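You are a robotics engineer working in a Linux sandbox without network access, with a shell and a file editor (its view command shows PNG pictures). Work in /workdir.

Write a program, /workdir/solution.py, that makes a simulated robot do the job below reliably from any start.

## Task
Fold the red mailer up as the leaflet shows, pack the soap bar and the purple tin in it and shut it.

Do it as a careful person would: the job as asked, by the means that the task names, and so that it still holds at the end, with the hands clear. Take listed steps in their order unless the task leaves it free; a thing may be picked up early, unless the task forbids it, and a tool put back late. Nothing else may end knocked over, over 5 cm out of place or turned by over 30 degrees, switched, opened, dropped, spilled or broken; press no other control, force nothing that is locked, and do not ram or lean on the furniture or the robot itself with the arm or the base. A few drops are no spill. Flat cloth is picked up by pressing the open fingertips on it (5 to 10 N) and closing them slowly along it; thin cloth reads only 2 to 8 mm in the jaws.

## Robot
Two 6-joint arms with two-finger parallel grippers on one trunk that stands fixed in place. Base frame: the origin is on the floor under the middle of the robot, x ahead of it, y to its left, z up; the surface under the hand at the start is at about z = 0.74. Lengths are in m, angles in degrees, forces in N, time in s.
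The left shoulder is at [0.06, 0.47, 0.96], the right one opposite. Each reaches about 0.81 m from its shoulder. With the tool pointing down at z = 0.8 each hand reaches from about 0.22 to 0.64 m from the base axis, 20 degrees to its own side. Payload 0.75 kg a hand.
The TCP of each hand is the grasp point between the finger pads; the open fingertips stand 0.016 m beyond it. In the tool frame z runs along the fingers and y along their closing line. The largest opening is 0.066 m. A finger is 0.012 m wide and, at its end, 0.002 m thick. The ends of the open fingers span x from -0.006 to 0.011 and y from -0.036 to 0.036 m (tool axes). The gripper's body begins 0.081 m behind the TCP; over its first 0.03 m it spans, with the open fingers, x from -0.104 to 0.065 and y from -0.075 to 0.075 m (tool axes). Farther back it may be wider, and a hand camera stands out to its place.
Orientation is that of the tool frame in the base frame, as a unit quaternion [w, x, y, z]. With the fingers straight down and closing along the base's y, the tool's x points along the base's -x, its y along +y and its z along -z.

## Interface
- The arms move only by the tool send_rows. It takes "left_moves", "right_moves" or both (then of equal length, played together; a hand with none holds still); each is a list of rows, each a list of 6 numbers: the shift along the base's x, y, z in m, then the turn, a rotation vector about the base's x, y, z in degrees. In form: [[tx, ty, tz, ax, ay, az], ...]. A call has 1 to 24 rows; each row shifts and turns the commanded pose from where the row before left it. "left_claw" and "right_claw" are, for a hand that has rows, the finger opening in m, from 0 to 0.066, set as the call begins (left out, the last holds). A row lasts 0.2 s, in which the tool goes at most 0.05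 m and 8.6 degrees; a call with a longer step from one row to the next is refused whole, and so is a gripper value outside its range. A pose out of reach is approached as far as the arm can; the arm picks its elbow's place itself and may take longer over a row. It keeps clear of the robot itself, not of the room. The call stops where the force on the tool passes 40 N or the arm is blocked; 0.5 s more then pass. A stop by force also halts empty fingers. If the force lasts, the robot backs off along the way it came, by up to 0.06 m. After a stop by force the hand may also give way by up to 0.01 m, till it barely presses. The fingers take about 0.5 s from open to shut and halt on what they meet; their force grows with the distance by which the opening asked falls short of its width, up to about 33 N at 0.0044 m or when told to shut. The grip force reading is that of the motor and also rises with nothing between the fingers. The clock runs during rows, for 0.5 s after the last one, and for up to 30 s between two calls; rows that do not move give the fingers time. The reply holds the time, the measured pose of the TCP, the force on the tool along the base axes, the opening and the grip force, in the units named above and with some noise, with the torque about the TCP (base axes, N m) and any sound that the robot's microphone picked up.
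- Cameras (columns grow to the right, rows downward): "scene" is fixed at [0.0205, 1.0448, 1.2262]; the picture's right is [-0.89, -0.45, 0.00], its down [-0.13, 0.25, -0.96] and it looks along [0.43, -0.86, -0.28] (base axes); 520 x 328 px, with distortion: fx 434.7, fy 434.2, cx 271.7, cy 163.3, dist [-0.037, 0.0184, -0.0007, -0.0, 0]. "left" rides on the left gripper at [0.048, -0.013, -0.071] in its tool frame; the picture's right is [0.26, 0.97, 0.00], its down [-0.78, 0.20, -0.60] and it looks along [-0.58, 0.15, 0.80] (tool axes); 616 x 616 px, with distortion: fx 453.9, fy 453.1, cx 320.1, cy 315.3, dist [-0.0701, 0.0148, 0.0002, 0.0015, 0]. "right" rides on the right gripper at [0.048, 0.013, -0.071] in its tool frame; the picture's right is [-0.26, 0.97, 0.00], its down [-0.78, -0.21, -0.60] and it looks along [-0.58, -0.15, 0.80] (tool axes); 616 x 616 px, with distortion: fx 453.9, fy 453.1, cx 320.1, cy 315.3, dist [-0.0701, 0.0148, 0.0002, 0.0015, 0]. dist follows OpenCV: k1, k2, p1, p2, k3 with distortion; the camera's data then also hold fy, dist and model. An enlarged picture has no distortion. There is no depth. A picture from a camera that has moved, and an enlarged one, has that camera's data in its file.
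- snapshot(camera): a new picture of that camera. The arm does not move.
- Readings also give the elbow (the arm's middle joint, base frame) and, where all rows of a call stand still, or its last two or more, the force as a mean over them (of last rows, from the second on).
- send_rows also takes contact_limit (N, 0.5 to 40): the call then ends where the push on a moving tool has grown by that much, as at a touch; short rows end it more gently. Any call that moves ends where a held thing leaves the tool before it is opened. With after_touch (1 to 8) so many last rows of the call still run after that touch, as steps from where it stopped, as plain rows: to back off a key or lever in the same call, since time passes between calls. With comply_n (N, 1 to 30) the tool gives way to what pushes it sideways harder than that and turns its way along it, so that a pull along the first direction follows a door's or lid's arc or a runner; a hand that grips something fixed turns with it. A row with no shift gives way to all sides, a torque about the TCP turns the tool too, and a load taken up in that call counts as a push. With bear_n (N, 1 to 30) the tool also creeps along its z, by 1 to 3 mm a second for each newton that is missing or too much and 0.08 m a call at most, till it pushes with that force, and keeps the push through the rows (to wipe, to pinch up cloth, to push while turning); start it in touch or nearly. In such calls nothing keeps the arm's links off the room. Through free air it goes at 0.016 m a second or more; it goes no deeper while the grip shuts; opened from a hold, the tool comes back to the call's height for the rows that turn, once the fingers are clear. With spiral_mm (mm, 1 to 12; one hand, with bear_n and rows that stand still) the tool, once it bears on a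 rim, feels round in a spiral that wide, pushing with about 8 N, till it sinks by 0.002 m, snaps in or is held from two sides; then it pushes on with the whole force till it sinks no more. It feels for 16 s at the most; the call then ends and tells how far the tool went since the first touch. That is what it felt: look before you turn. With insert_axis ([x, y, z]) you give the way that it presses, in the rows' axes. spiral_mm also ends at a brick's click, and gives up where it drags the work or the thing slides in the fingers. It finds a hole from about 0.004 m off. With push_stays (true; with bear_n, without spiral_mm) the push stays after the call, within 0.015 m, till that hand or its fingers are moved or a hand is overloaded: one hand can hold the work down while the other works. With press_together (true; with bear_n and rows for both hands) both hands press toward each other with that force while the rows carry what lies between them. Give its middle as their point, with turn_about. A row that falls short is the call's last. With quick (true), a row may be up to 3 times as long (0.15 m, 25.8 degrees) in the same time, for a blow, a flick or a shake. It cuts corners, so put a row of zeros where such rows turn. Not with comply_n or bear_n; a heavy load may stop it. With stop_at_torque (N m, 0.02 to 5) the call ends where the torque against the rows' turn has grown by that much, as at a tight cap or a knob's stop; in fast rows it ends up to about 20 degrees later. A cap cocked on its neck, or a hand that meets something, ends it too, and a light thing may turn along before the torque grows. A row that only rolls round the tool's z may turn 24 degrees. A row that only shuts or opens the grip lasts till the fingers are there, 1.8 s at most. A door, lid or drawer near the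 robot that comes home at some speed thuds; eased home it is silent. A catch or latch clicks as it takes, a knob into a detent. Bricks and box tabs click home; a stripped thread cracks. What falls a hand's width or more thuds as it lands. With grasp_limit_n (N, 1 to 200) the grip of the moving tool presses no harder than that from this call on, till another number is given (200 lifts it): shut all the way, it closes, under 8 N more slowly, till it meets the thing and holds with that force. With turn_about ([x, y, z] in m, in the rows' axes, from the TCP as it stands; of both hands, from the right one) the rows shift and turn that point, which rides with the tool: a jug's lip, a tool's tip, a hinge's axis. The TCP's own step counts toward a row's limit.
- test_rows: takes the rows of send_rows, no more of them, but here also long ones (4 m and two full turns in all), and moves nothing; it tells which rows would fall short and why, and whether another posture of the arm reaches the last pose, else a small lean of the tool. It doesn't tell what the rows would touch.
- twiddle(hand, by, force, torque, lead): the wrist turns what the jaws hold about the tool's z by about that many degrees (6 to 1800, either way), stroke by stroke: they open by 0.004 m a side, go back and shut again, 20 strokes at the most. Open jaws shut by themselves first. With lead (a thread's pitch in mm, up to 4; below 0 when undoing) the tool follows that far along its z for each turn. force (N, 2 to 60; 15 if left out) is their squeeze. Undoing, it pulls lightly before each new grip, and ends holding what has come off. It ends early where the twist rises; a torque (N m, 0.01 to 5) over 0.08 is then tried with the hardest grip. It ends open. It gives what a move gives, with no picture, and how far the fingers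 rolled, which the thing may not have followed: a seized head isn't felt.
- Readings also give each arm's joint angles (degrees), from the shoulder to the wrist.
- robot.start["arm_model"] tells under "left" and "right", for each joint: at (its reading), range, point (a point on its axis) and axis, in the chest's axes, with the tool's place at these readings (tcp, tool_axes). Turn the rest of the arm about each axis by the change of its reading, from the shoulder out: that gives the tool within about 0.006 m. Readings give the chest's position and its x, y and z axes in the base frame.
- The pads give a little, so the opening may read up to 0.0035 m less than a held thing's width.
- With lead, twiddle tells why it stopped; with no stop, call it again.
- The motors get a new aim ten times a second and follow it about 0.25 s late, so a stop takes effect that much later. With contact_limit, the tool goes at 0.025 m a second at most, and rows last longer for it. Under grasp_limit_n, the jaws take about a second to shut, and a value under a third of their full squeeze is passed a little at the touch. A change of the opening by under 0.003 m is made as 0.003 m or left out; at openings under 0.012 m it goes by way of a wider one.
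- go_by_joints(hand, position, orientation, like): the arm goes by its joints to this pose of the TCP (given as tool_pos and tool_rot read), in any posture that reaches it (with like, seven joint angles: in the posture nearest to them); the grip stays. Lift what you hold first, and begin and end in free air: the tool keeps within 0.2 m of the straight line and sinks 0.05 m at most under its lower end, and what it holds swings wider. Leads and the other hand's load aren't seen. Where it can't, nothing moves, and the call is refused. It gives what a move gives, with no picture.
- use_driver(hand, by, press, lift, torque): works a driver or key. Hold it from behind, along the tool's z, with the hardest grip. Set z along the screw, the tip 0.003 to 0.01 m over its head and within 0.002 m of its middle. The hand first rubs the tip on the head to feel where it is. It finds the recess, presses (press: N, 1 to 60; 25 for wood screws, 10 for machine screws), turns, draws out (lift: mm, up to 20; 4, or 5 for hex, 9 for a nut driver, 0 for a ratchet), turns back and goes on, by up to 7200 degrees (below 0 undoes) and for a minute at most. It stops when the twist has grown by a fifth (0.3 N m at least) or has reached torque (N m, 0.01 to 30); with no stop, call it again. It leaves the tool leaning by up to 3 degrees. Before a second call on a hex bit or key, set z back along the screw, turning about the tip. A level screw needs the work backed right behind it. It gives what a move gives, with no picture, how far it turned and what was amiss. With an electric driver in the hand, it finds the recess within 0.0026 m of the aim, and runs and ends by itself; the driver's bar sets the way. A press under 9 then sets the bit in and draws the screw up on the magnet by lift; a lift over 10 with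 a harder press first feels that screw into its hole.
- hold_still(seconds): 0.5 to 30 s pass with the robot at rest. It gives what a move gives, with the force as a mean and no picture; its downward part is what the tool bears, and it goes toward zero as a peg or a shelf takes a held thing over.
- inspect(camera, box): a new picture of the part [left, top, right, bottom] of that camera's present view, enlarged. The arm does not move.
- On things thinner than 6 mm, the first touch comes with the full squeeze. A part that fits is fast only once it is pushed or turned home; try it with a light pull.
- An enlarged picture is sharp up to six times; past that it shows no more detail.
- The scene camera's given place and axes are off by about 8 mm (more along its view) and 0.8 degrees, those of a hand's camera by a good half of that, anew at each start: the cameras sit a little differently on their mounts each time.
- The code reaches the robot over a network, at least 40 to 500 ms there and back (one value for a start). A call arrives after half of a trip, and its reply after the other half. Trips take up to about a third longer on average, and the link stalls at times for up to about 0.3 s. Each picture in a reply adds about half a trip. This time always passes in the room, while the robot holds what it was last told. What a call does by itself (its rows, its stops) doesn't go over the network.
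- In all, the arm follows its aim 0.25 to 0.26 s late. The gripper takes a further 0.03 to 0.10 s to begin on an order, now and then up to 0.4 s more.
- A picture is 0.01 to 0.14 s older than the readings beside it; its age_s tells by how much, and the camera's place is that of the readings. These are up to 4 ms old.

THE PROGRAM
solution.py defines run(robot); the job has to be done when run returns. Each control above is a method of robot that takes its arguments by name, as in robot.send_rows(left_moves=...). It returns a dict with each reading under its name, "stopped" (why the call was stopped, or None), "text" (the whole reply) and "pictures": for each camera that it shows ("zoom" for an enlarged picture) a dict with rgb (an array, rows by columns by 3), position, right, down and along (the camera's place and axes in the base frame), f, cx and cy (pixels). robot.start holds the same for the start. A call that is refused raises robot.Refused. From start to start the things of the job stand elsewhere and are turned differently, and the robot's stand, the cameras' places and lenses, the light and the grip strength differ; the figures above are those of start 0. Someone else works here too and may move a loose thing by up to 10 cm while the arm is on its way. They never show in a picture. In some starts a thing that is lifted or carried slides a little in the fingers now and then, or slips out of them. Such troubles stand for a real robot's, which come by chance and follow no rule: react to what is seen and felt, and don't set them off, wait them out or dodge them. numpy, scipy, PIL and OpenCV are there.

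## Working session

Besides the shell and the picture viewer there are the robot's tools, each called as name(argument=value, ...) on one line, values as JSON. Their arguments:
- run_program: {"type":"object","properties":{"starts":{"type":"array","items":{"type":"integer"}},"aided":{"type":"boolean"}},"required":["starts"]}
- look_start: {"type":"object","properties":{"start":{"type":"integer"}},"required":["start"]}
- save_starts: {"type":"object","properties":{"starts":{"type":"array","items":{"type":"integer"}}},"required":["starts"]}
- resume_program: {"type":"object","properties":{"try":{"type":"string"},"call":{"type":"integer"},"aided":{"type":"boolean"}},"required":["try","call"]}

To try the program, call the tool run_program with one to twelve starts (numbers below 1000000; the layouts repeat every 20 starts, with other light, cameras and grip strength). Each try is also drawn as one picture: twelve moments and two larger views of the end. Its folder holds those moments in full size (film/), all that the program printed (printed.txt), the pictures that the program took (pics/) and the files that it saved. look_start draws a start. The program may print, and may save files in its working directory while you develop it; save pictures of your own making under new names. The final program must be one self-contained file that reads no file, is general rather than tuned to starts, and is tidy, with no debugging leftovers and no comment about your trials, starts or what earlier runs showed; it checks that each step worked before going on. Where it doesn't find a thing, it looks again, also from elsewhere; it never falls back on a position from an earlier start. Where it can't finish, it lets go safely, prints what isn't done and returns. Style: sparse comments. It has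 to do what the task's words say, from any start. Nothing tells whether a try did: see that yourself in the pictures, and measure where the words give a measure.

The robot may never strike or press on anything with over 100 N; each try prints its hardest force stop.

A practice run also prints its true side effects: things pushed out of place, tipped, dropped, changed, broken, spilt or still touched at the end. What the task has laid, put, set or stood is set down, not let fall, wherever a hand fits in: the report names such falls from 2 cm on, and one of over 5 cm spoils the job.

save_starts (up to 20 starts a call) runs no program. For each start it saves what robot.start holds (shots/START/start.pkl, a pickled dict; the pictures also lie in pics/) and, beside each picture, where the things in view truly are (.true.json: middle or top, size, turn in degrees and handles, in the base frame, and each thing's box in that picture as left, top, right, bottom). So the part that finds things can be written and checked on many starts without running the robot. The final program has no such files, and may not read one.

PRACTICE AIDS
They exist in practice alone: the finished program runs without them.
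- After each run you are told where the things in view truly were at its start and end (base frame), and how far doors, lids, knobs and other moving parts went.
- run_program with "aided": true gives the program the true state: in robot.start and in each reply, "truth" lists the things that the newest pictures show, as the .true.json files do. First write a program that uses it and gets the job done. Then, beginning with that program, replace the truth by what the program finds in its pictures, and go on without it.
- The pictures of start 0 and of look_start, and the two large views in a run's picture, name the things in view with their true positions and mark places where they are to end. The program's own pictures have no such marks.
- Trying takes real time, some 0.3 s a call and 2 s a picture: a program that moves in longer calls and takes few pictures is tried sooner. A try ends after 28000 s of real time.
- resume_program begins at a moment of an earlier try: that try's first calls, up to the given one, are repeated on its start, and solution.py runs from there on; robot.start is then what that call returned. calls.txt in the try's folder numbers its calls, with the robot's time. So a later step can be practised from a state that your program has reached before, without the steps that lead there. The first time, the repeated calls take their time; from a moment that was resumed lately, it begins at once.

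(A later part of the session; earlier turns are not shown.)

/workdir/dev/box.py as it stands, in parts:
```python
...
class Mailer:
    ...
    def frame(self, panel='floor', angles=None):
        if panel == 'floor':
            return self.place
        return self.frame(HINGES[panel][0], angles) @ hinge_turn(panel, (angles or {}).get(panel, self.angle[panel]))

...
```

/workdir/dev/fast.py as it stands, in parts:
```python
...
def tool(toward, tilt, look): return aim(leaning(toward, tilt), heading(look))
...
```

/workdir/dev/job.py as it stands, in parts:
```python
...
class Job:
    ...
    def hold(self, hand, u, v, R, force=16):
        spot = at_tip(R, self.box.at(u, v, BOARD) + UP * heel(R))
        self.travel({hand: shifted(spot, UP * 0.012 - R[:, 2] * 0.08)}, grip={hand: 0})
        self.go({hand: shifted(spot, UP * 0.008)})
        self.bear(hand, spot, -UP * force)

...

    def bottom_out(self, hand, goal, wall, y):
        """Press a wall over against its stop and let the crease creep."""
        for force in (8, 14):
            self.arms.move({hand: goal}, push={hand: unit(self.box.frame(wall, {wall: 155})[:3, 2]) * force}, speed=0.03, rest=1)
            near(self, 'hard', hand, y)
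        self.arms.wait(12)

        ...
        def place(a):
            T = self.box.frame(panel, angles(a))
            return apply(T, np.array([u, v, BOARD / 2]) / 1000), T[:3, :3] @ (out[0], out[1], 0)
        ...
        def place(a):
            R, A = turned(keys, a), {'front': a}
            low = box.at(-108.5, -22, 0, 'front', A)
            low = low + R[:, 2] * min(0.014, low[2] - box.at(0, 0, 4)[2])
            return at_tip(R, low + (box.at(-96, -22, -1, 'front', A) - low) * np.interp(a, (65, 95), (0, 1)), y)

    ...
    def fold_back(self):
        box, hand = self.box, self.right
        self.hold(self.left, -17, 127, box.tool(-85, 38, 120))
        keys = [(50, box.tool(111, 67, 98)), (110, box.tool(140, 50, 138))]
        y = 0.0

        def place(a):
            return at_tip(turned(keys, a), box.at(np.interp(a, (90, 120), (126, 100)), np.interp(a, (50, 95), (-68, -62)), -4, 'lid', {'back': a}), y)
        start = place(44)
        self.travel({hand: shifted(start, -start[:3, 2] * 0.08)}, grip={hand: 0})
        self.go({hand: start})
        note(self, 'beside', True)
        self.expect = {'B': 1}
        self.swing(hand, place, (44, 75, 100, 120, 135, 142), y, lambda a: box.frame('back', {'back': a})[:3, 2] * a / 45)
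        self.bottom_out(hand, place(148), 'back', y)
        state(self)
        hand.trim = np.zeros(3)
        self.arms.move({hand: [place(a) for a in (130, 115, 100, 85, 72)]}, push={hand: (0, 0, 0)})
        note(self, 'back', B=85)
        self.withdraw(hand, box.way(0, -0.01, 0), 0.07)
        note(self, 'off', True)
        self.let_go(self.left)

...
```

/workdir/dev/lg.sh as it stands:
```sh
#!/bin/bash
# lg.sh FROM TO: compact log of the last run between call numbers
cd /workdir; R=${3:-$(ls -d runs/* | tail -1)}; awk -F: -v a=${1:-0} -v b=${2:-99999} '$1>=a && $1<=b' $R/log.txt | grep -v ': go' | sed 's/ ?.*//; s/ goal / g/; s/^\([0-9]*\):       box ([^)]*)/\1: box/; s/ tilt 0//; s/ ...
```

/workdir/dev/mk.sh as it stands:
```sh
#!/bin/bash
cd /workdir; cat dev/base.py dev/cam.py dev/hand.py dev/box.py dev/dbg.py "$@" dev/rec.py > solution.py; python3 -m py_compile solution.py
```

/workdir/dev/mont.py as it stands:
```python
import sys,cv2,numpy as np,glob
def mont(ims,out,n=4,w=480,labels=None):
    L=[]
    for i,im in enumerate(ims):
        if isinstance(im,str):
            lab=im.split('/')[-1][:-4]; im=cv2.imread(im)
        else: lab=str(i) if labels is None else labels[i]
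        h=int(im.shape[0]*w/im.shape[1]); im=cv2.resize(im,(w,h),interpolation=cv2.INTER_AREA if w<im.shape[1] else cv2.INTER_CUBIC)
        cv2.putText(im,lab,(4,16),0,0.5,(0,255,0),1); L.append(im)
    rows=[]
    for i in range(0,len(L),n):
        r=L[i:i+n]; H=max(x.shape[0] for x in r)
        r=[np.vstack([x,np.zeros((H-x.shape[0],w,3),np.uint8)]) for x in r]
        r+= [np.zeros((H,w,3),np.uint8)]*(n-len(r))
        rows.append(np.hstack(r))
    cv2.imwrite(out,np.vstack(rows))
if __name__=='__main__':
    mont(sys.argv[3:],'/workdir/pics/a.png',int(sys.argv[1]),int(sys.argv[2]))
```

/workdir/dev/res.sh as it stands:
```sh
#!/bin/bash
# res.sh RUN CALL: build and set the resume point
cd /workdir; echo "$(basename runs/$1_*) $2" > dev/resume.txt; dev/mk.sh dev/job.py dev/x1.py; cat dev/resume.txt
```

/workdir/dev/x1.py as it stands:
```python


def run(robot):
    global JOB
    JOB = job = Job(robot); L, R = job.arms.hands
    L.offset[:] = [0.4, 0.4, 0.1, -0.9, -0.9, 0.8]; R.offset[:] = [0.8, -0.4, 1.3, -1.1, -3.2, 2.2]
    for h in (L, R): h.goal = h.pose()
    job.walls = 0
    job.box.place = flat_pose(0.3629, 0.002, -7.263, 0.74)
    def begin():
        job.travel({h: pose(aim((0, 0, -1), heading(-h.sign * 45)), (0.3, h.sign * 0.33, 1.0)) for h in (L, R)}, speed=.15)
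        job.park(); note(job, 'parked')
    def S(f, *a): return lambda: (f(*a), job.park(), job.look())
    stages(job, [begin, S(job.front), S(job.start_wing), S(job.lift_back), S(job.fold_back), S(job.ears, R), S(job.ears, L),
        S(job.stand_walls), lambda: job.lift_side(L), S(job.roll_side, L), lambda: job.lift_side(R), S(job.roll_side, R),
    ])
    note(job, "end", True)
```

resume_program(try="runs/036_start1", call=109, aided=true)

```text
start 1: the program crashed; ended at 276 s after 109 calls; force stops 0; side effects: gift box left side is still touched; picture: runs/039_start1/film.png
truly, at the start (base frame, m): red mailer middle [0.363, 0.002, 0.741], turned -97.0 degrees; soap bar middle [0.655, 0.265, 0.749], turned -63.0 degrees; red mailer inside top [0.367, 0.001, 0.743], turned -97.0 degrees; purple tin middle [0.62, -0.215, 0.749], turned 115.0 degrees; red mailer right outer wall middle [0.348, -0.113, 0.741], turned to -0.0 degrees (shut 90.0, open 0.0); red mailer right wall top middle [0.345, -0.144, 0.741], turned to 0.0 degrees (shut 90.0, open 0.0); red mailer right front ear middle [0.27, -0.096, 0.741], turned to -0.0 degrees (shut 90.0, open 0.0); red mailer right inner wall middle [0.341, -0.174, 0.741], turned to 0.0 degrees (shut 90.0, open 0.0); red mailer right back ear middle [0.429, -0.116, 0.741], turned to 0.0 degrees (shut 90.0, open 0.0); red mailer front wall middle [0.282, 0.012, 0.741], turned to 0.0 degrees (shut 90.0, open 0.0); red mailer back wall middle [0.444, -0.008, 0.741], turned to -0.0 degrees (shut 90.0, open 0.0); red mailer right lid wing middle [0.512, -0.115, 0.741], turned to 0.0 degrees (shut 90.0, open 0.0); red mailer lid middle [0.523, -0.018, 0.741], turned to -0.0 degrees (shut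 90.0, open 0.0); red mailer left outer wall middle [0.378, 0.117, 0.741], turned to -0.0 degrees (shut 90.0, open 0.0); red mailer left front ear middle [0.297, 0.12, 0.741], turned to -0.0 degrees (shut 90.0, open 0.0); red mailer left back ear middle [0.456, 0.1, 0.741], turned to 0.0 degrees (shut 90.0, open 0.0)
truly, at the end (base frame, m): red mailer middle [0.332, -0.005, 0.742], turned -111.0 degrees; red mailer inside top [0.336, -0.006, 0.743], turned -111.0 degrees; purple tin middle [0.62, -0.215, 0.749], turned 115.0 degrees; red mailer left outer wall middle [0.373, 0.104, 0.741], turned to -0.0 degrees (shut 90.0, open 0.0); red mailer left wall top middle [0.384, 0.133, 0.741], turned to 0.5 degrees (shut 90.0, open 0.0); red mailer left inner wall middle [0.395, 0.161, 0.742], turned to 0.0 degrees (shut 90.0, open 0.0); red mailer left front ear middle [0.316, 0.117, 0.767], turned to -4.9 degrees (shut 90.0, open 0.0); red mailer left back ear middle [0.438, 0.072, 0.761], turned to 0.3 degrees (shut 90.0, open 0.0); red mailer right inner wall middle [0.27, -0.171, 0.742], turned to 0.0 degrees (shut 90.0, open 0.0); red mailer right wall top middle [0.281, -0.142, 0.742], turned to 0.0 degrees (shut 90.0, open 0.0); red mailer right lid wing middle [0.411, -0.136, 0.828], turned to 25.7 degrees (shut 90.0, open 0.0); red mailer right back ear middle [0.353, -0.106, 0.777], turned to 84.2 degrees (shut 90.0, open 0.0); red mailer right outer wall middle [0.292, -0.114, 0.742], turned to 0.0 degrees (shut 90.0, open 0.0); red mailer front wall middle [0.28, 0.015, 0.769], turned to 84.6 degrees (shut 90.0, open 0.0); red mailer left lid wing middle [0.485, 0.042, 0.822], turned to 0.1 degrees (shut 90.0, open 0.0); red mailer back wall middle [0.4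, -0.03, 0.762], turned to 47.8 degrees (shut 90.0, open 0.0)
truly, parts that move: red mailer right outer wall turns from 90 (shut) to 0 (open) degrees: -0 at the start, -0 to 0.1 on the way, 0 at the end; red mailer right wall top turns from 90 (shut) to 0 (open) degrees: 0 at the start, 0 to 0 on the way, 0 at the end; red mailer right front ear turns from 90 (shut) to 0 (open) degrees: -0 at the start, -17.3 to 0.1 on the way, -4.9 at the end; red mailer right inner wall turns from 90 (shut) to 0 (open) degrees: 0 at the start, 0 to 0 on the way, 0 at the end; red mailer right back ear turns from 90 (shut) to 0 (open) degrees: 0 at the start, 0 to 142.4 on the way, 84.2 at the end; red mailer front wall turns from 90 (shut) to 0 (open) degrees: 0 at the start, 0 to 142.5 on the way, 84.6 at the end; red mailer back wall turns from 90 (shut) to 0 (open) degrees: -0 at the start, -0 to 107.3 on the way, 47.8 at the end; red mailer right lid wing turns from 90 (shut) to 0 (open) degrees: 0 at the start, 0 to 49.7 on the way, 25.7 at the end
Traceback (most recent call last):
  File "solution.py", line 896, in run
    _run(REC)
    ~~~~^^^^^
  File "solution.py", line 861, in run
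    stages(job, [begin, S(job.front), S(job.start_wing), S(job.lift_back), S(job.fold_back), S(job.ears, R), S(job.ears, L),
    ~~~~~~^^^^^^^^^^^^^^^^^^^^^^^^^^^^^^^^^^^^^^^^^^^^^^^^^^^^^^^^^^^^^^^^^^^^^^^^^^^^^^^^^^^^^^^^^^^^^^^^^^^^^^^^^^^^^^^^^^
  File "solution.py", line 474, in stages
    f()
    ~^^
  File "solution.py", line 860, in <lambda>
    def S(f, *a): return lambda: (f(*a), job.park(), job.look())
                                  ~^^^^
  File "solution.py", line 722, in ears
    self.travel({hand: shifted(start, -start[:3, 2] * 0.07)}, grip={hand: 0})
    ~~~~~~~~~~~^^^^^^^^^^^^^^^^^^^^^^^^^^^^^^^^^^^^^^^^^^^^^^^^^^^^^^^^^^^^^^
  File "solution.py", line 517, in travel
    self.arms.move(paths, free=True, **dict(dict(speed=0.22), **how))
    ~~~~~~~~~~~~~~^^^^^^^^^^^^^^^^^^^^^^^^^^^^^^^^^^^^^^^^^^^^^^^^^^^
  File "solution.py", line 314, in move
    self.play(plan, dict({h.side + '_claw': float(w) for h, w in grip.items()}, **extra))
    ~~~~~~~~~^^^^^^^^^^^^^^^^^^^^^^^^^^^^^^^^^^^^^^^^^^^^^^^^^^^^^^^^^^^^^^^^^^^^^^^^^^^^
  File "solution.py", line 323, in play
    rows = {h.side + '_moves': [h.row(*step) for step in steps[:24]] for h, steps in plan.items()}
                                ~~~~~^^^^^^^
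  File "solution.py", line 263, in row
    raise Trouble('the %s hand cannot reach %s' % (self.side, np.round(goal[:3, 3], 3)))
<run_path>.Trouble: the right hand cannot reach [ 0.2 -0.1  0.8]
```

```bash
cd /workdir && dev/lg.sh 109 400; ls runs/039_start1/pics | grep zoom | head -30
```

```text
117: beside | l (-15 10 3) e(-1 2 -0) F(-5 8 24) w0.0 | r (170 -112 32) e(0 -1 -1) F(-5 -0 2) w66.1 
118: box -4.2 moved (0 -1) -0.2 F=85 lFe=-5 rFe=-5 rW=25
121: under r (169.8 -101.4 5.2) g(170 -101 6) F (-5 -2 2) w66 box (0 -1) -0.2 F=85 lFe=-5 rFe=-5 rW=25 
126: pinched r (167.5 -94.1 30.9) g(167 -94 31) F (7 3 -2) w2 box (1 -1) 0.2 F=85 B=7 lid=3 lFe=-5 rFe=-5 rW=38 
129: at 25 r (154.6 -95.8 57.2) g(154 -94 61) F (7 2 -6) w2 box (1 -1) 0.0 F=85 B=20 lid=7 lFe=-5 rFe=-5 rW=35 
131: at 50 r (119.1 -98.1 94.1) g(121 -96 97) F (3 -0 -6) w2 box (1 -1) 0.0 F=85 B=50 lid=3 lFe=-5 rFe=-5 rW=28 
133: at 75 r (75.2 -99.9 111.1) g(77 -97 116) F (4 1 -8) w2 box (1 -1) 0.0 F=85 B=75 lid=2 lFe=-5 rFe=-5 rW=23 
135: at 97 r (32.8 -101.0 111.0) g(33 -97 116) F (4 -1 -2) w2 box (1 -1) 0.0 F=85 B=96 lid=3 lFe=-5 rFe=-5 rW=19 
138: box -4.2 moved (1 -1) -0.2 F=85 B=97 lid=2 lFe=-5 rFe=-5 rW=19
139: back | l (-14 9 3) e(0 1 -0) F(-3 3 20) w0.0 | r (110 -98 100) e(1 -2 -3) F(-6 -4 1) w2.0 
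140: box -4.0 moved (2 -1) -0.0 F=85 B=56 lid=2 lFe=-5 rFe=-5 rW=26
142: off | l (-14 9 3) e(0 1 -0) F(-4 6 23) w0.0 | r (100 -139 129) e(1 1 4) F(3 1 -3) w24.9 
143: box -4.0 moved (2 -1) -0.0 F=85 B=51 lFe=-5 rFe=-5 rW=26
149: box -4.0 moved (1 0) 0.0 lFe=-5 rFe=-5 rW=26
149: ==== checkpoint after stage 3
161: beside | l (-20 128 3) e(-3 1 0) F(-8 7 24) w0.0 | r (109 -68 48) e(-0 0 0) F(4 2 -4) w0.0 
162: box -3.8 moved (0 -1) 0.2 F=85 B=53 lFe=-5 rW=26
165: at 75 r (79.2 -64.9 69.6) g(78 -65 70) F (1 -1 -2) w0 box (0 -1) 0.2 tilt 2 B=74 lFe=-5 lO=2 rW=26 
167: at 100 r (46.0 -62.4 65.1) g(48 -62 65) F (-0 -2 1) w0 box (-1 -1) -0.9 B=100 lFe=-5 rW=26 
169: at 120 r (33.8 -63.5 42.2) g(36 -62 44) F (3 -1 2) w0 box (-9 -3) -3.8 B=107 lFe=-5 rW=26 
171: at 135 r (25.0 -64.1 38.7) g(25 -62 38) F (8 3 -2) w0 box (-16 -5) -6.7 B=107 lFe=-5 rW=26 
173: at 142 r (20.8 -63.9 34.5) g(21 -62 34) F (8 3 -1) w0 box (-20 -5) -8.4 B=107 lFe=-5 rW=26 
176: hard r (13.9 -68.3 21.3) g(18 -62 31) F (4 -1 1) w0 box (-34 -5) -13.9 B=89 lFe=-5 rW=26 
178: hard r (8.0 -69.4 12.6) g(18 -62 31) F (3 0 1) w0 box (-38 -6) -15.9 B=84 lFe=-5 rW=26 
180: box -20.4 moved (-40 -6) -16.4 B=83 lFe=-5 rW=26
181: back | l (-21 125 3) e(-4 -2 -0) F(-5 2 22) w0.0 | r (78 -66 68) e(-3 -1 -0) F(2 1 -0) w0.0 
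182: box -20.4 moved (-40 -6) -16.4 F=85 B=57 lFe=-5 rW=26
184: off | l (-21 124 3) e(-4 -3 -0) F(-4 2 22) w0.0 | r (115 -127 101) e(0 -0 0) F(-0 -0 -2) w0.0 
185: box -20.4 moved (-40 -6) -16.4 F=85 B=57 lFe=-5 rW=26
191: box -21.0 moved (-40 -4) -17.0 lFe=-5 rW=26
191: ==== checkpoint after stage 4
199: beside | l (-1 120 1) e(-1 2 0) F(-5 7 24) w0.0 | r (92 -120 20) e(-1 -0 1) F(-1 -2 1) w0.0 
200: box -20.6 moved (0 -0) 0.4 B=56 lFe=-5 rW=26
202: at 45 r (51.0 -113.4 35.4) g(50 -114 34) F (3 2 -2) w0 lFe=-5 rFe=-5 rBe=35 rW=26 
204: at 90 r (38.0 -89.3 42.2) g(38 -90 42) F (0 -3 2) w0 B=57 lFe=-5 rFe=-5 rBe=91 rW=26 
206: at 120 r (40.2 -72.2 41.5) g(40 -72 41) F (-1 -3 3) w0 B=52 lFe=-5 rFe=-5 rBe=115 rW=26 
208: at 140 r (45.6 -61.3 37.9) g(45 -61 37) F (-1 -3 2) w0 B=50 lFe=-5 rFe=-5 rBe=132 rW=26 
210: at 152 r (50.4 -55.8 35.6) g(50 -56 34) F (-0 -2 2) w0 B=48 lFe=-5 rFe=-5 rBe=141 rW=26 
213: box -20.6 moved (0 -1) 0.4 F=85 B=48 rFe=-5 rBe=142 rW=26
216: off | l (-1 120 1) e(-1 2 -0) F(-4 8 25) w0.0 | r (42 -182 94) e(-1 1 2) F(2 1 -2) w0.0 
217: box -20.6 moved (0 -1) 0.4 F=85 B=48 rFe=-5 rBe=84 rW=26
  File "solution.py", line 722, in ears
    self.travel({hand: shifted(start, -start[:3, 2] * 0.07)}, grip={hand: 0})
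141_zoom.json
141_zoom.png
144_zoom.json
144_zoom.png
149_zoom.json
149_zoom.png
158_zoom.json
158_zoom.png
166_zoom.json
166_zoom.png
188_zoom.json
188_zoom.png
199_zoom.json
199_zoom.png
212_zoom.json
212_zoom.png
238_zoom.json
238_zoom.png
245_zoom.json
245_zoom.png
```

```bash
cd /workdir && grep -n -E "at (75|100|120|135|14[0-9]|15[0-9]) |hard" runs/027_start1/log.txt | cut -c1-200 | head -12;  grep -n -E "at (75|100|120|135|14[0-9]|15[0-9]) |hard" runs/036_start1/log.txt | cut -c1-200 | head -20; grep -n -A16 "def fold_back" runs/027_start1/solution.py 2>/dev/null || ls runs/027_start1
```

```text
23:56: at 120 r (-34.2 -21.7 39.0) goal (-35 -22 39) F (-3 2 4) w66 box (4 -2) 2.0  F=112  
24:58: at 135 r (-24.7 -21.5 33.1) goal (-26 -22 33) F (-2 2 5) w66 box (4 -2) 2.0  F=128  
25:60: at 142 r (-21.1 -21.4 29.8) goal (-22 -22 29) F (-1 3 5) w66 box (4 -2) 2.0  F=134  
51:124: at 75 r (77.3 -83.1 72.4) goal (77 -78 72) F (7 -1 -4) w66 box (3 -0) 2.4  F=80 B=74 lid=3 rW=44  
52:126: at 100 r (43.5 -78.5 80.0) goal (45 -78 75) F (6 4 -1) w66 box (3 -0) 2.4  F=80 B=103 lid=3 rW=30  
62:149: at 75 r (79.9 -63.5 71.8) goal (78 -65 70) F (1 -1 -1) w0 box (0 0) 0.4 tilt 2 B=75 lO=2 rW=29  
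63:151: at 100 r (46.7 -60.6 74.2) goal (47 -62 73) F (2 0 -2) w0 box (0 -0) 0.0  B=100 lid=2 rW=29  
64:153: at 120 r (21.1 -61.0 66.4) goal (23 -62 67) F (7 3 -1) w0 box (0 -0) 0.0  B=119 lid=2 rW=29  
65:155: at 135 r (6.6 -61.3 56.7) goal (7 -62 56) F (6 4 0) w0 box (0 -0) 0.0  B=133 lid=2 rW=29  
66:157: at 144 r (2.2 -61.6 52.8) goal (-1 -62 48) F (7 2 2) w0 box (-0 -0) -0.3  B=137 lid=4 lBe=-3 rBe=-2 rW=29  
24:55: at 120 r (-35.8 -22.3 39.5) goal (-35 -22 39) F (-4 3 4) w66 box (7 -2) 1.7  F=108  
25:57: at 135 r (-24.0 -22.6 32.3) goal (-26 -22 33) F (-2 2 5) w66 box (7 -2) 1.7  F=127  
26:59: at 142 r (-20.4 -23.3 28.6) goal (-22 -22 29) F (-1 2 6) w66 box (7 -2) 1.7  F=133  
27:62: hard r (-18.5 -23.4 26.4) goal (-20 -22 26) F (-6 -7 9) w66 box (7 -2) 1.7  F=138 lFe=-5 rFe=-5  
28:64: hard r (-17.3 -23.2 25.1) goal (-20 -22 26) F (-3 2 11) w66 box (7 -2) 1.7  F=140 lFe=-11 rFe=-11  
56:127: at 75 r (78.4 -83.1 72.1) goal (77 -78 72) F (7 -2 -3) w66 box (4 1) 3.0  F=85 B=67 lid=2 lFe=-5 rFe=-5 rW=63  
57:129: at 100 r (37.6 -76.9 77.6) goal (45 -78 75) F (3 2 -2) w66 box (5 1) 3.0  F=85 B=24 lFe=-5 rFe=-5 rW=34  
67:153: at 75 r (77.8 -62.3 71.2) goal (78 -65 70) F (-0 0 -2) w0 box (2 -1) 0.6  F=85 B=20 lFe=-5 rW=34  
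68:155: at 100 r (46.1 -59.3 63.0) goal (48 -62 65) F (-4 -2 2) w0 box (2 -1) 0.7  B=20 lFe=-5 rFe=-5 rW=34  
69:157: at 120 r (33.1 -60.9 40.9) goal (36 -62 44) F (1 1 1) w0 box (2 -1) 0.6  F=85 B=20 lFe=-5 rFe=-5 rW=34  
70:159: at 135 r (24.2 -61.4 37.5) goal (25 -62 38) F (6 4 -2) w0 box (2 -1) 0.6  F=85 B=20 lFe=-5 rFe=-5  
71:161: at 142 r (20.8 -62.0 34.6) goal (21 -62 34) F (5 4 -2) w0 box (2 -1) 0.6  F=85 B=20 lFe=-5 rFe=-5  
72:164: hard r (13.9 -64.6 22.8) goal (18 -62 31) F (1 0 1) w0 box (2 -1) 0.6  F=85 B=20 lFe=-5 rFe=-5  
73:166: hard r (8.3 -66.5 13.8) goal (18 -62 31) F (1 1 2) w0 box (2 -1) 0.6  F=85 B=20 lFe=-5 rFe=-5  
87:192: at 120 r (64.1 -72.0 42.4) goal (66 -72 41) F (1 -1 2) w0 box (-4 -1) -2.0  B=24 lFe=-5 rBe=119 rW=34  
88:194: at 140 r (66.8 -61.8 34.2) goal (69 -61 35) F (0 0 2) w0 box (-4 -1) -2.0  B=24 lFe=-5 rBe=140 rW=34  
89:196: at 152 r (69.2 -56.0 29.7) goal (70 -56 30) F (-3 -4 3) w0 box (-4 -1) -2.0  B=24 lFe=-5 rFe=-5 rBe=153 rW=34  
98:213: at 120 r (-22.7 -70.1 29.7) goal (-23 -72 30) F (-1 -3 1) w0 box (-4 -1) -2.0  F=79 B=24 lFe=-5 rFe=117 rBe=92  
99:215: at 140 r (-29.3 -61.3 28.9) goal (-30 -61 29) F (-1 -3 2) w0 box (-4 -1) -2.0  F=76 B=24 lFe=-5 rFe=133 rBe=92  
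100:217: at 152 r (-35.6 -56.4 27.4) goal (-35 -56 28) F (2 0 1) w0 box (-4 -1) -2.0  F=75 B=24 lFe=-5 rFe=144 rBe=92  
638:    def fold_back(self):
639-        box, hand = self.box, self.right
640-        self.hold(self.left, -17, 127, box.tool(-85, 38, 120))
641-        keys = [(50, box.tool(111, 67, 98)), (110, box.tool(140, 50, 138))]
642-        y = 0.0
643-
644-        def place(a):
645-            return at_tip(turned(keys, a), box.at(126, np.interp(a, (50, 95), (-68, -62)), -4, 'lid', {'back': a}), y)
646-        start = place(44)
647-        self.travel({hand: shifted(start, -start[:3, 2] * 0.08)}, grip={hand: 0})
648-        self.go({hand: start})
649-        note(self, 'beside', True)
650-        self.expect = {'B': 1}
651-        self.swing(hand, place, (44, 75, 100, 120, 135, 144), y, lambda a: box.frame('back', {'back': a})[:3, 2] * a / 45)
652-        self.arms.wait(10)
653-        state(self)
654-        hand.trim = np.zeros(3)
```

```bash
cd /workdir && python3 dev/mont.py 2 700 runs/039_start1/pics/{149,158,166,188}_zoom.png
```

```text
(no output)
```

View /workdir/pics/a.png

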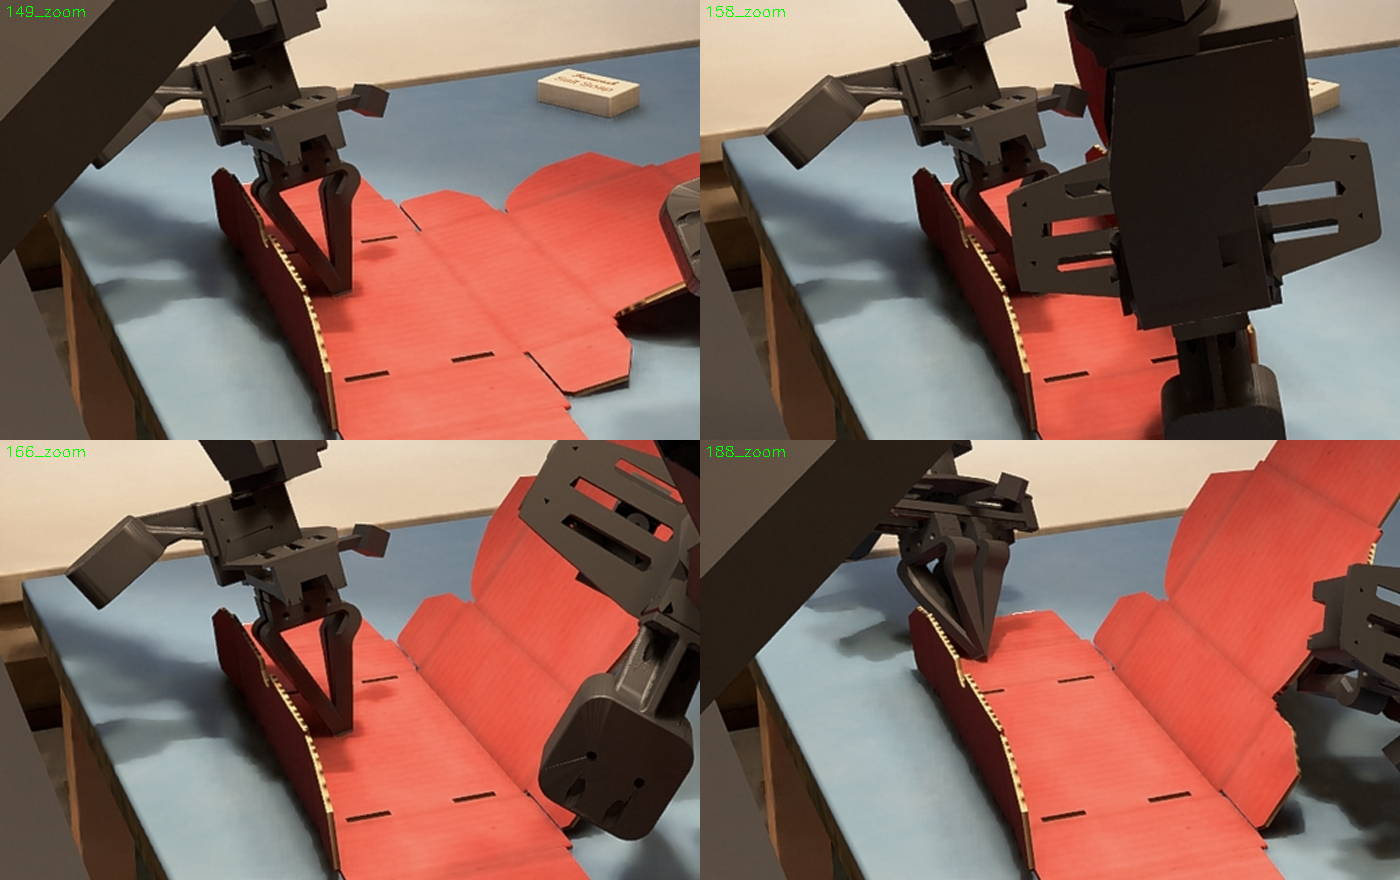

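```bash
cd /workdir && python3 - <<'E'
s=open('dev/job.py').read()
s=s.replace("np.interp(a, (90, 120), (126, 100))","np.interp(a, (130, 142), (126, 108))")
s=s.replace("(44, 75, 100, 120, 135, 142), y, lambda a: box.frame('back', {'back': a})[:3, 2] * a / 45)","(44, 75, 100, 118, 130, 136, 142), y, lambda a: box.frame('back', {'back': a})[:3, 2] * a / 45)")
s=s.replace("self.bottom_out(hand, place(148), 'back', y)","self.bottom_out(hand, place(148), 'back', y, 170)")
s=s.replace("def bottom_out(self, hand, goal, wall, y):","def bottom_out(self, hand, goal, wall, y, facing=155):").replace("{wall: 155})","{wall: facing})")
s=s.replace("self.hold(self.left, -17, 127, box.tool(-85, 38, 120))\n        keys","self.hold(self.left, -17, 127, box.tool(-85, 38, 120), 20)\n        keys")
open('dev/job.py','w').write(s)
E
dev/res.sh 039 149
```

```text
039_start1 149
```

resume_program(try="runs/039_start1", call=149, aided=true)

```text
start 1: the program crashed; ended at 589 s after 353 calls; force stops 1, the hardest at 42 N; side effects: gift box is still touched; gift box right inner is still touched; picture: runs/040_start1/film.png
truly, at the start (base frame, m): red mailer middle [0.363, 0.002, 0.741], turned -97.0 degrees; soap bar middle [0.655, 0.265, 0.749], turned -63.0 degrees; red mailer inside top [0.367, 0.001, 0.743], turned -97.0 degrees; purple tin middle [0.62, -0.215, 0.749], turned 115.0 degrees; red mailer right outer wall middle [0.348, -0.113, 0.741], turned to -0.0 degrees (shut 90.0, open 0.0); red mailer right wall top middle [0.345, -0.144, 0.741], turned to 0.0 degrees (shut 90.0, open 0.0); red mailer right front ear middle [0.27, -0.096, 0.741], turned to -0.0 degrees (shut 90.0, open 0.0); red mailer right inner wall middle [0.341, -0.174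, 0.741], turned to 0.0 degrees (shut 90.0, open 0.0); red mailer right back ear middle [0.429, -0.116, 0.741], turned to 0.0 degrees (shut 90.0, open 0.0); red mailer front wall middle [0.282, 0.012, 0.741], turned to 0.0 degrees (shut 90.0, open 0.0); red mailer back wall middle [0.444, -0.008, 0.741], turned to -0.0 degrees (shut 90.0, open 0.0); red mailer right lid wing middle [0.512, -0.115, 0.741], turned to 0.0 degrees (shut 90.0, open 0.0); red mailer lid middle [0.523, -0.018, 0.741], turned to -0.0 degrees (shut 90.0, open 0.0); red mailer left outer wall middle [0.378, 0.117, 0.741], turned to -0.0 degrees (shut 90.0, open 0.0); red mailer left front ear middle [0.297, 0.12, 0.741], turned to -0.0 degrees (shut 90.0, open 0.0); red mailer left back ear middle [0.456, 0.1, 0.741], turned to 0.0 degrees (shut 90.0, open 0.0)
truly, at the end (base frame, m): red mailer middle [0.389, -0.002, 0.748], turned -87.0 degrees; red mailer inside top [0.393, -0.002, 0.75], turned -87.0 degrees; purple tin middle [0.62, -0.215, 0.749], turned 115.0 degrees; red mailer right inner wall middle [0.398, -0.169, 0.784], turned to 25.5 degrees (shut 90.0, open 0.0); red mailer right wall top middle [0.397, -0.148, 0.763], turned to 14.2 degrees (shut 90.0, open 0.0); red mailer right outer wall middle [0.395, -0.118, 0.758], turned to 3.2 degrees (shut 90.0, open 0.0); red mailer front wall middle [0.334, -0.003, 0.775], turned to 88.0 degrees (shut 90.0, open 0.0); red mailer left inner wall middle [0.385, 0.081, 0.771], turned to 99.2 degrees (shut 90.0, open 0.0); red mailer right front ear middle [0.345, -0.111, 0.782], turned to 11.9 degrees (shut 90.0, open 0.0); red mailer left front ear middle [0.353, 0.083, 0.769], turned to 89.5 degrees (shut 90.0, open 0.0); red mailer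 left outer wall middle [0.384, 0.088, 0.769], turned to 89.6 degrees (shut 90.0, open 0.0); red mailer right back ear middle [0.425, -0.085, 0.781], turned to 85.9 degrees (shut 90.0, open 0.0); red mailer left wall top middle [0.384, 0.087, 0.797], turned to 80.0 degrees (shut 90.0, open 0.0); red mailer left back ear middle [0.416, 0.086, 0.768], turned to 89.5 degrees (shut 90.0, open 0.0); red mailer back wall middle [0.444, 0.003, 0.776], turned to 88.3 degrees (shut 90.0, open 0.0); red mailer right lid wing middle [0.451, -0.088, 0.863], turned to 0.1 degrees (shut 90.0, open 0.0)
truly, parts that move: red mailer right outer wall turns from 90 (shut) to 0 (open) degrees: -0 at the start, -2.7 to 3.4 on the way, 3.2 at the end; red mailer right wall top turns from 90 (shut) to 0 (open) degrees: 0 at the start, -0.5 to 14.6 on the way, 14.2 at the end; red mailer right front ear turns from 90 (shut) to 0 (open) degrees: -0 at the start, -5.1 to 28.8 on the way, 11.9 at the end; red mailer right inner wall turns from 90 (shut) to 0 (open) degrees: 0 at the start, 0 to 50.1 on the way, 25.5 at the end; red mailer right back ear turns from 90 (shut) to 0 (open) degrees: 0 at the start, -48.9 to 145.5 on the way, 85.9 at the end; red mailer front wall turns from 90 (shut) to 0 (open) degrees: 0 at the start, 0 to 111.3 on the way, 88 at the end; red mailer back wall turns from 90 (shut) to 0 (open) degrees: -0 at the start, -0 to 152.2 on the way, 88.3 at the end; red mailer right lid wing turns from 90 (shut) to 0 (open) degrees: 0 at the start, -22.5 to 37.6 on the way, 0.1 at the end
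Traceback (most recent call last):
  File "solution.py", line 896, in run
    _run(REC)
    ~~~~^^^^^
  File "solution.py", line 861, in run
    stages(job, [begin, S(job.front), S(job.start_wing), S(job.lift_back), S(job.fold_back), S(job.ears, R), S(job.ears, L),
    ~~~~~~^^^^^^^^^^^^^^^^^^^^^^^^^^^^^^^^^^^^^^^^^^^^^^^^^^^^^^^^^^^^^^^^^^^^^^^^^^^^^^^^^^^^^^^^^^^^^^^^^^^^^^^^^^^^^^^^^^
  File "solution.py", line 474, in stages
    f()
    ~^^
  File "solution.py", line 862, in <lambda>
    S(job.stand_walls), lambda: job.lift_side(L), S(job.roll_side, L), lambda: job.lift_side(R), S(job.roll_side, R),
                                                                               ~~~~~~~~~~~~~^^^
  File "solution.py", line 799, in lift_side
    self.swing(hand, place, (10, 18, 50, 80, 94), y, lambda a: box.frame(side + 'outer', {side + 'outer': a})[:3, 2] * a / 45)
    ~~~~~~~~~~^^^^^^^^^^^^^^^^^^^^^^^^^^^^^^^^^^^^^^^^^^^^^^^^^^^^^^^^^^^^^^^^^^^^^^^^^^^^^^^^^^^^^^^^^^^^^^^^^^^^^^^^^^^^^^^^
  File "solution.py", line 588, in swing
    self.arms.move({hand: path}, push={hand: push(last)} if push else None, speed=speed)
    ~~~~~~~~~~~~~~^^^^^^^^^^^^^^^^^^^^^^^^^^^^^^^^^^^^^^^^^^^^^^^^^^^^^^^^^^^^^^^^^^^^^^
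  File "solution.py", line 314, in move
    self.play(plan, dict({h.side + '_claw': float(w) for h, w in grip.items()}, **extra))
    ~~~~~~~~~^^^^^^^^^^^^^^^^^^^^^^^^^^^^^^^^^^^^^^^^^^^^^^^^^^^^^^^^^^^^^^^^^^^^^^^^^^^^
  File "solution.py", line 332, in play
    raise Stopped(why)
<run_path>.Stopped: stopped in row 3 (left hand): the force on the tool passed its limit at 42 N (the readings are from after the stop); the commanded pose is now the measured one
```

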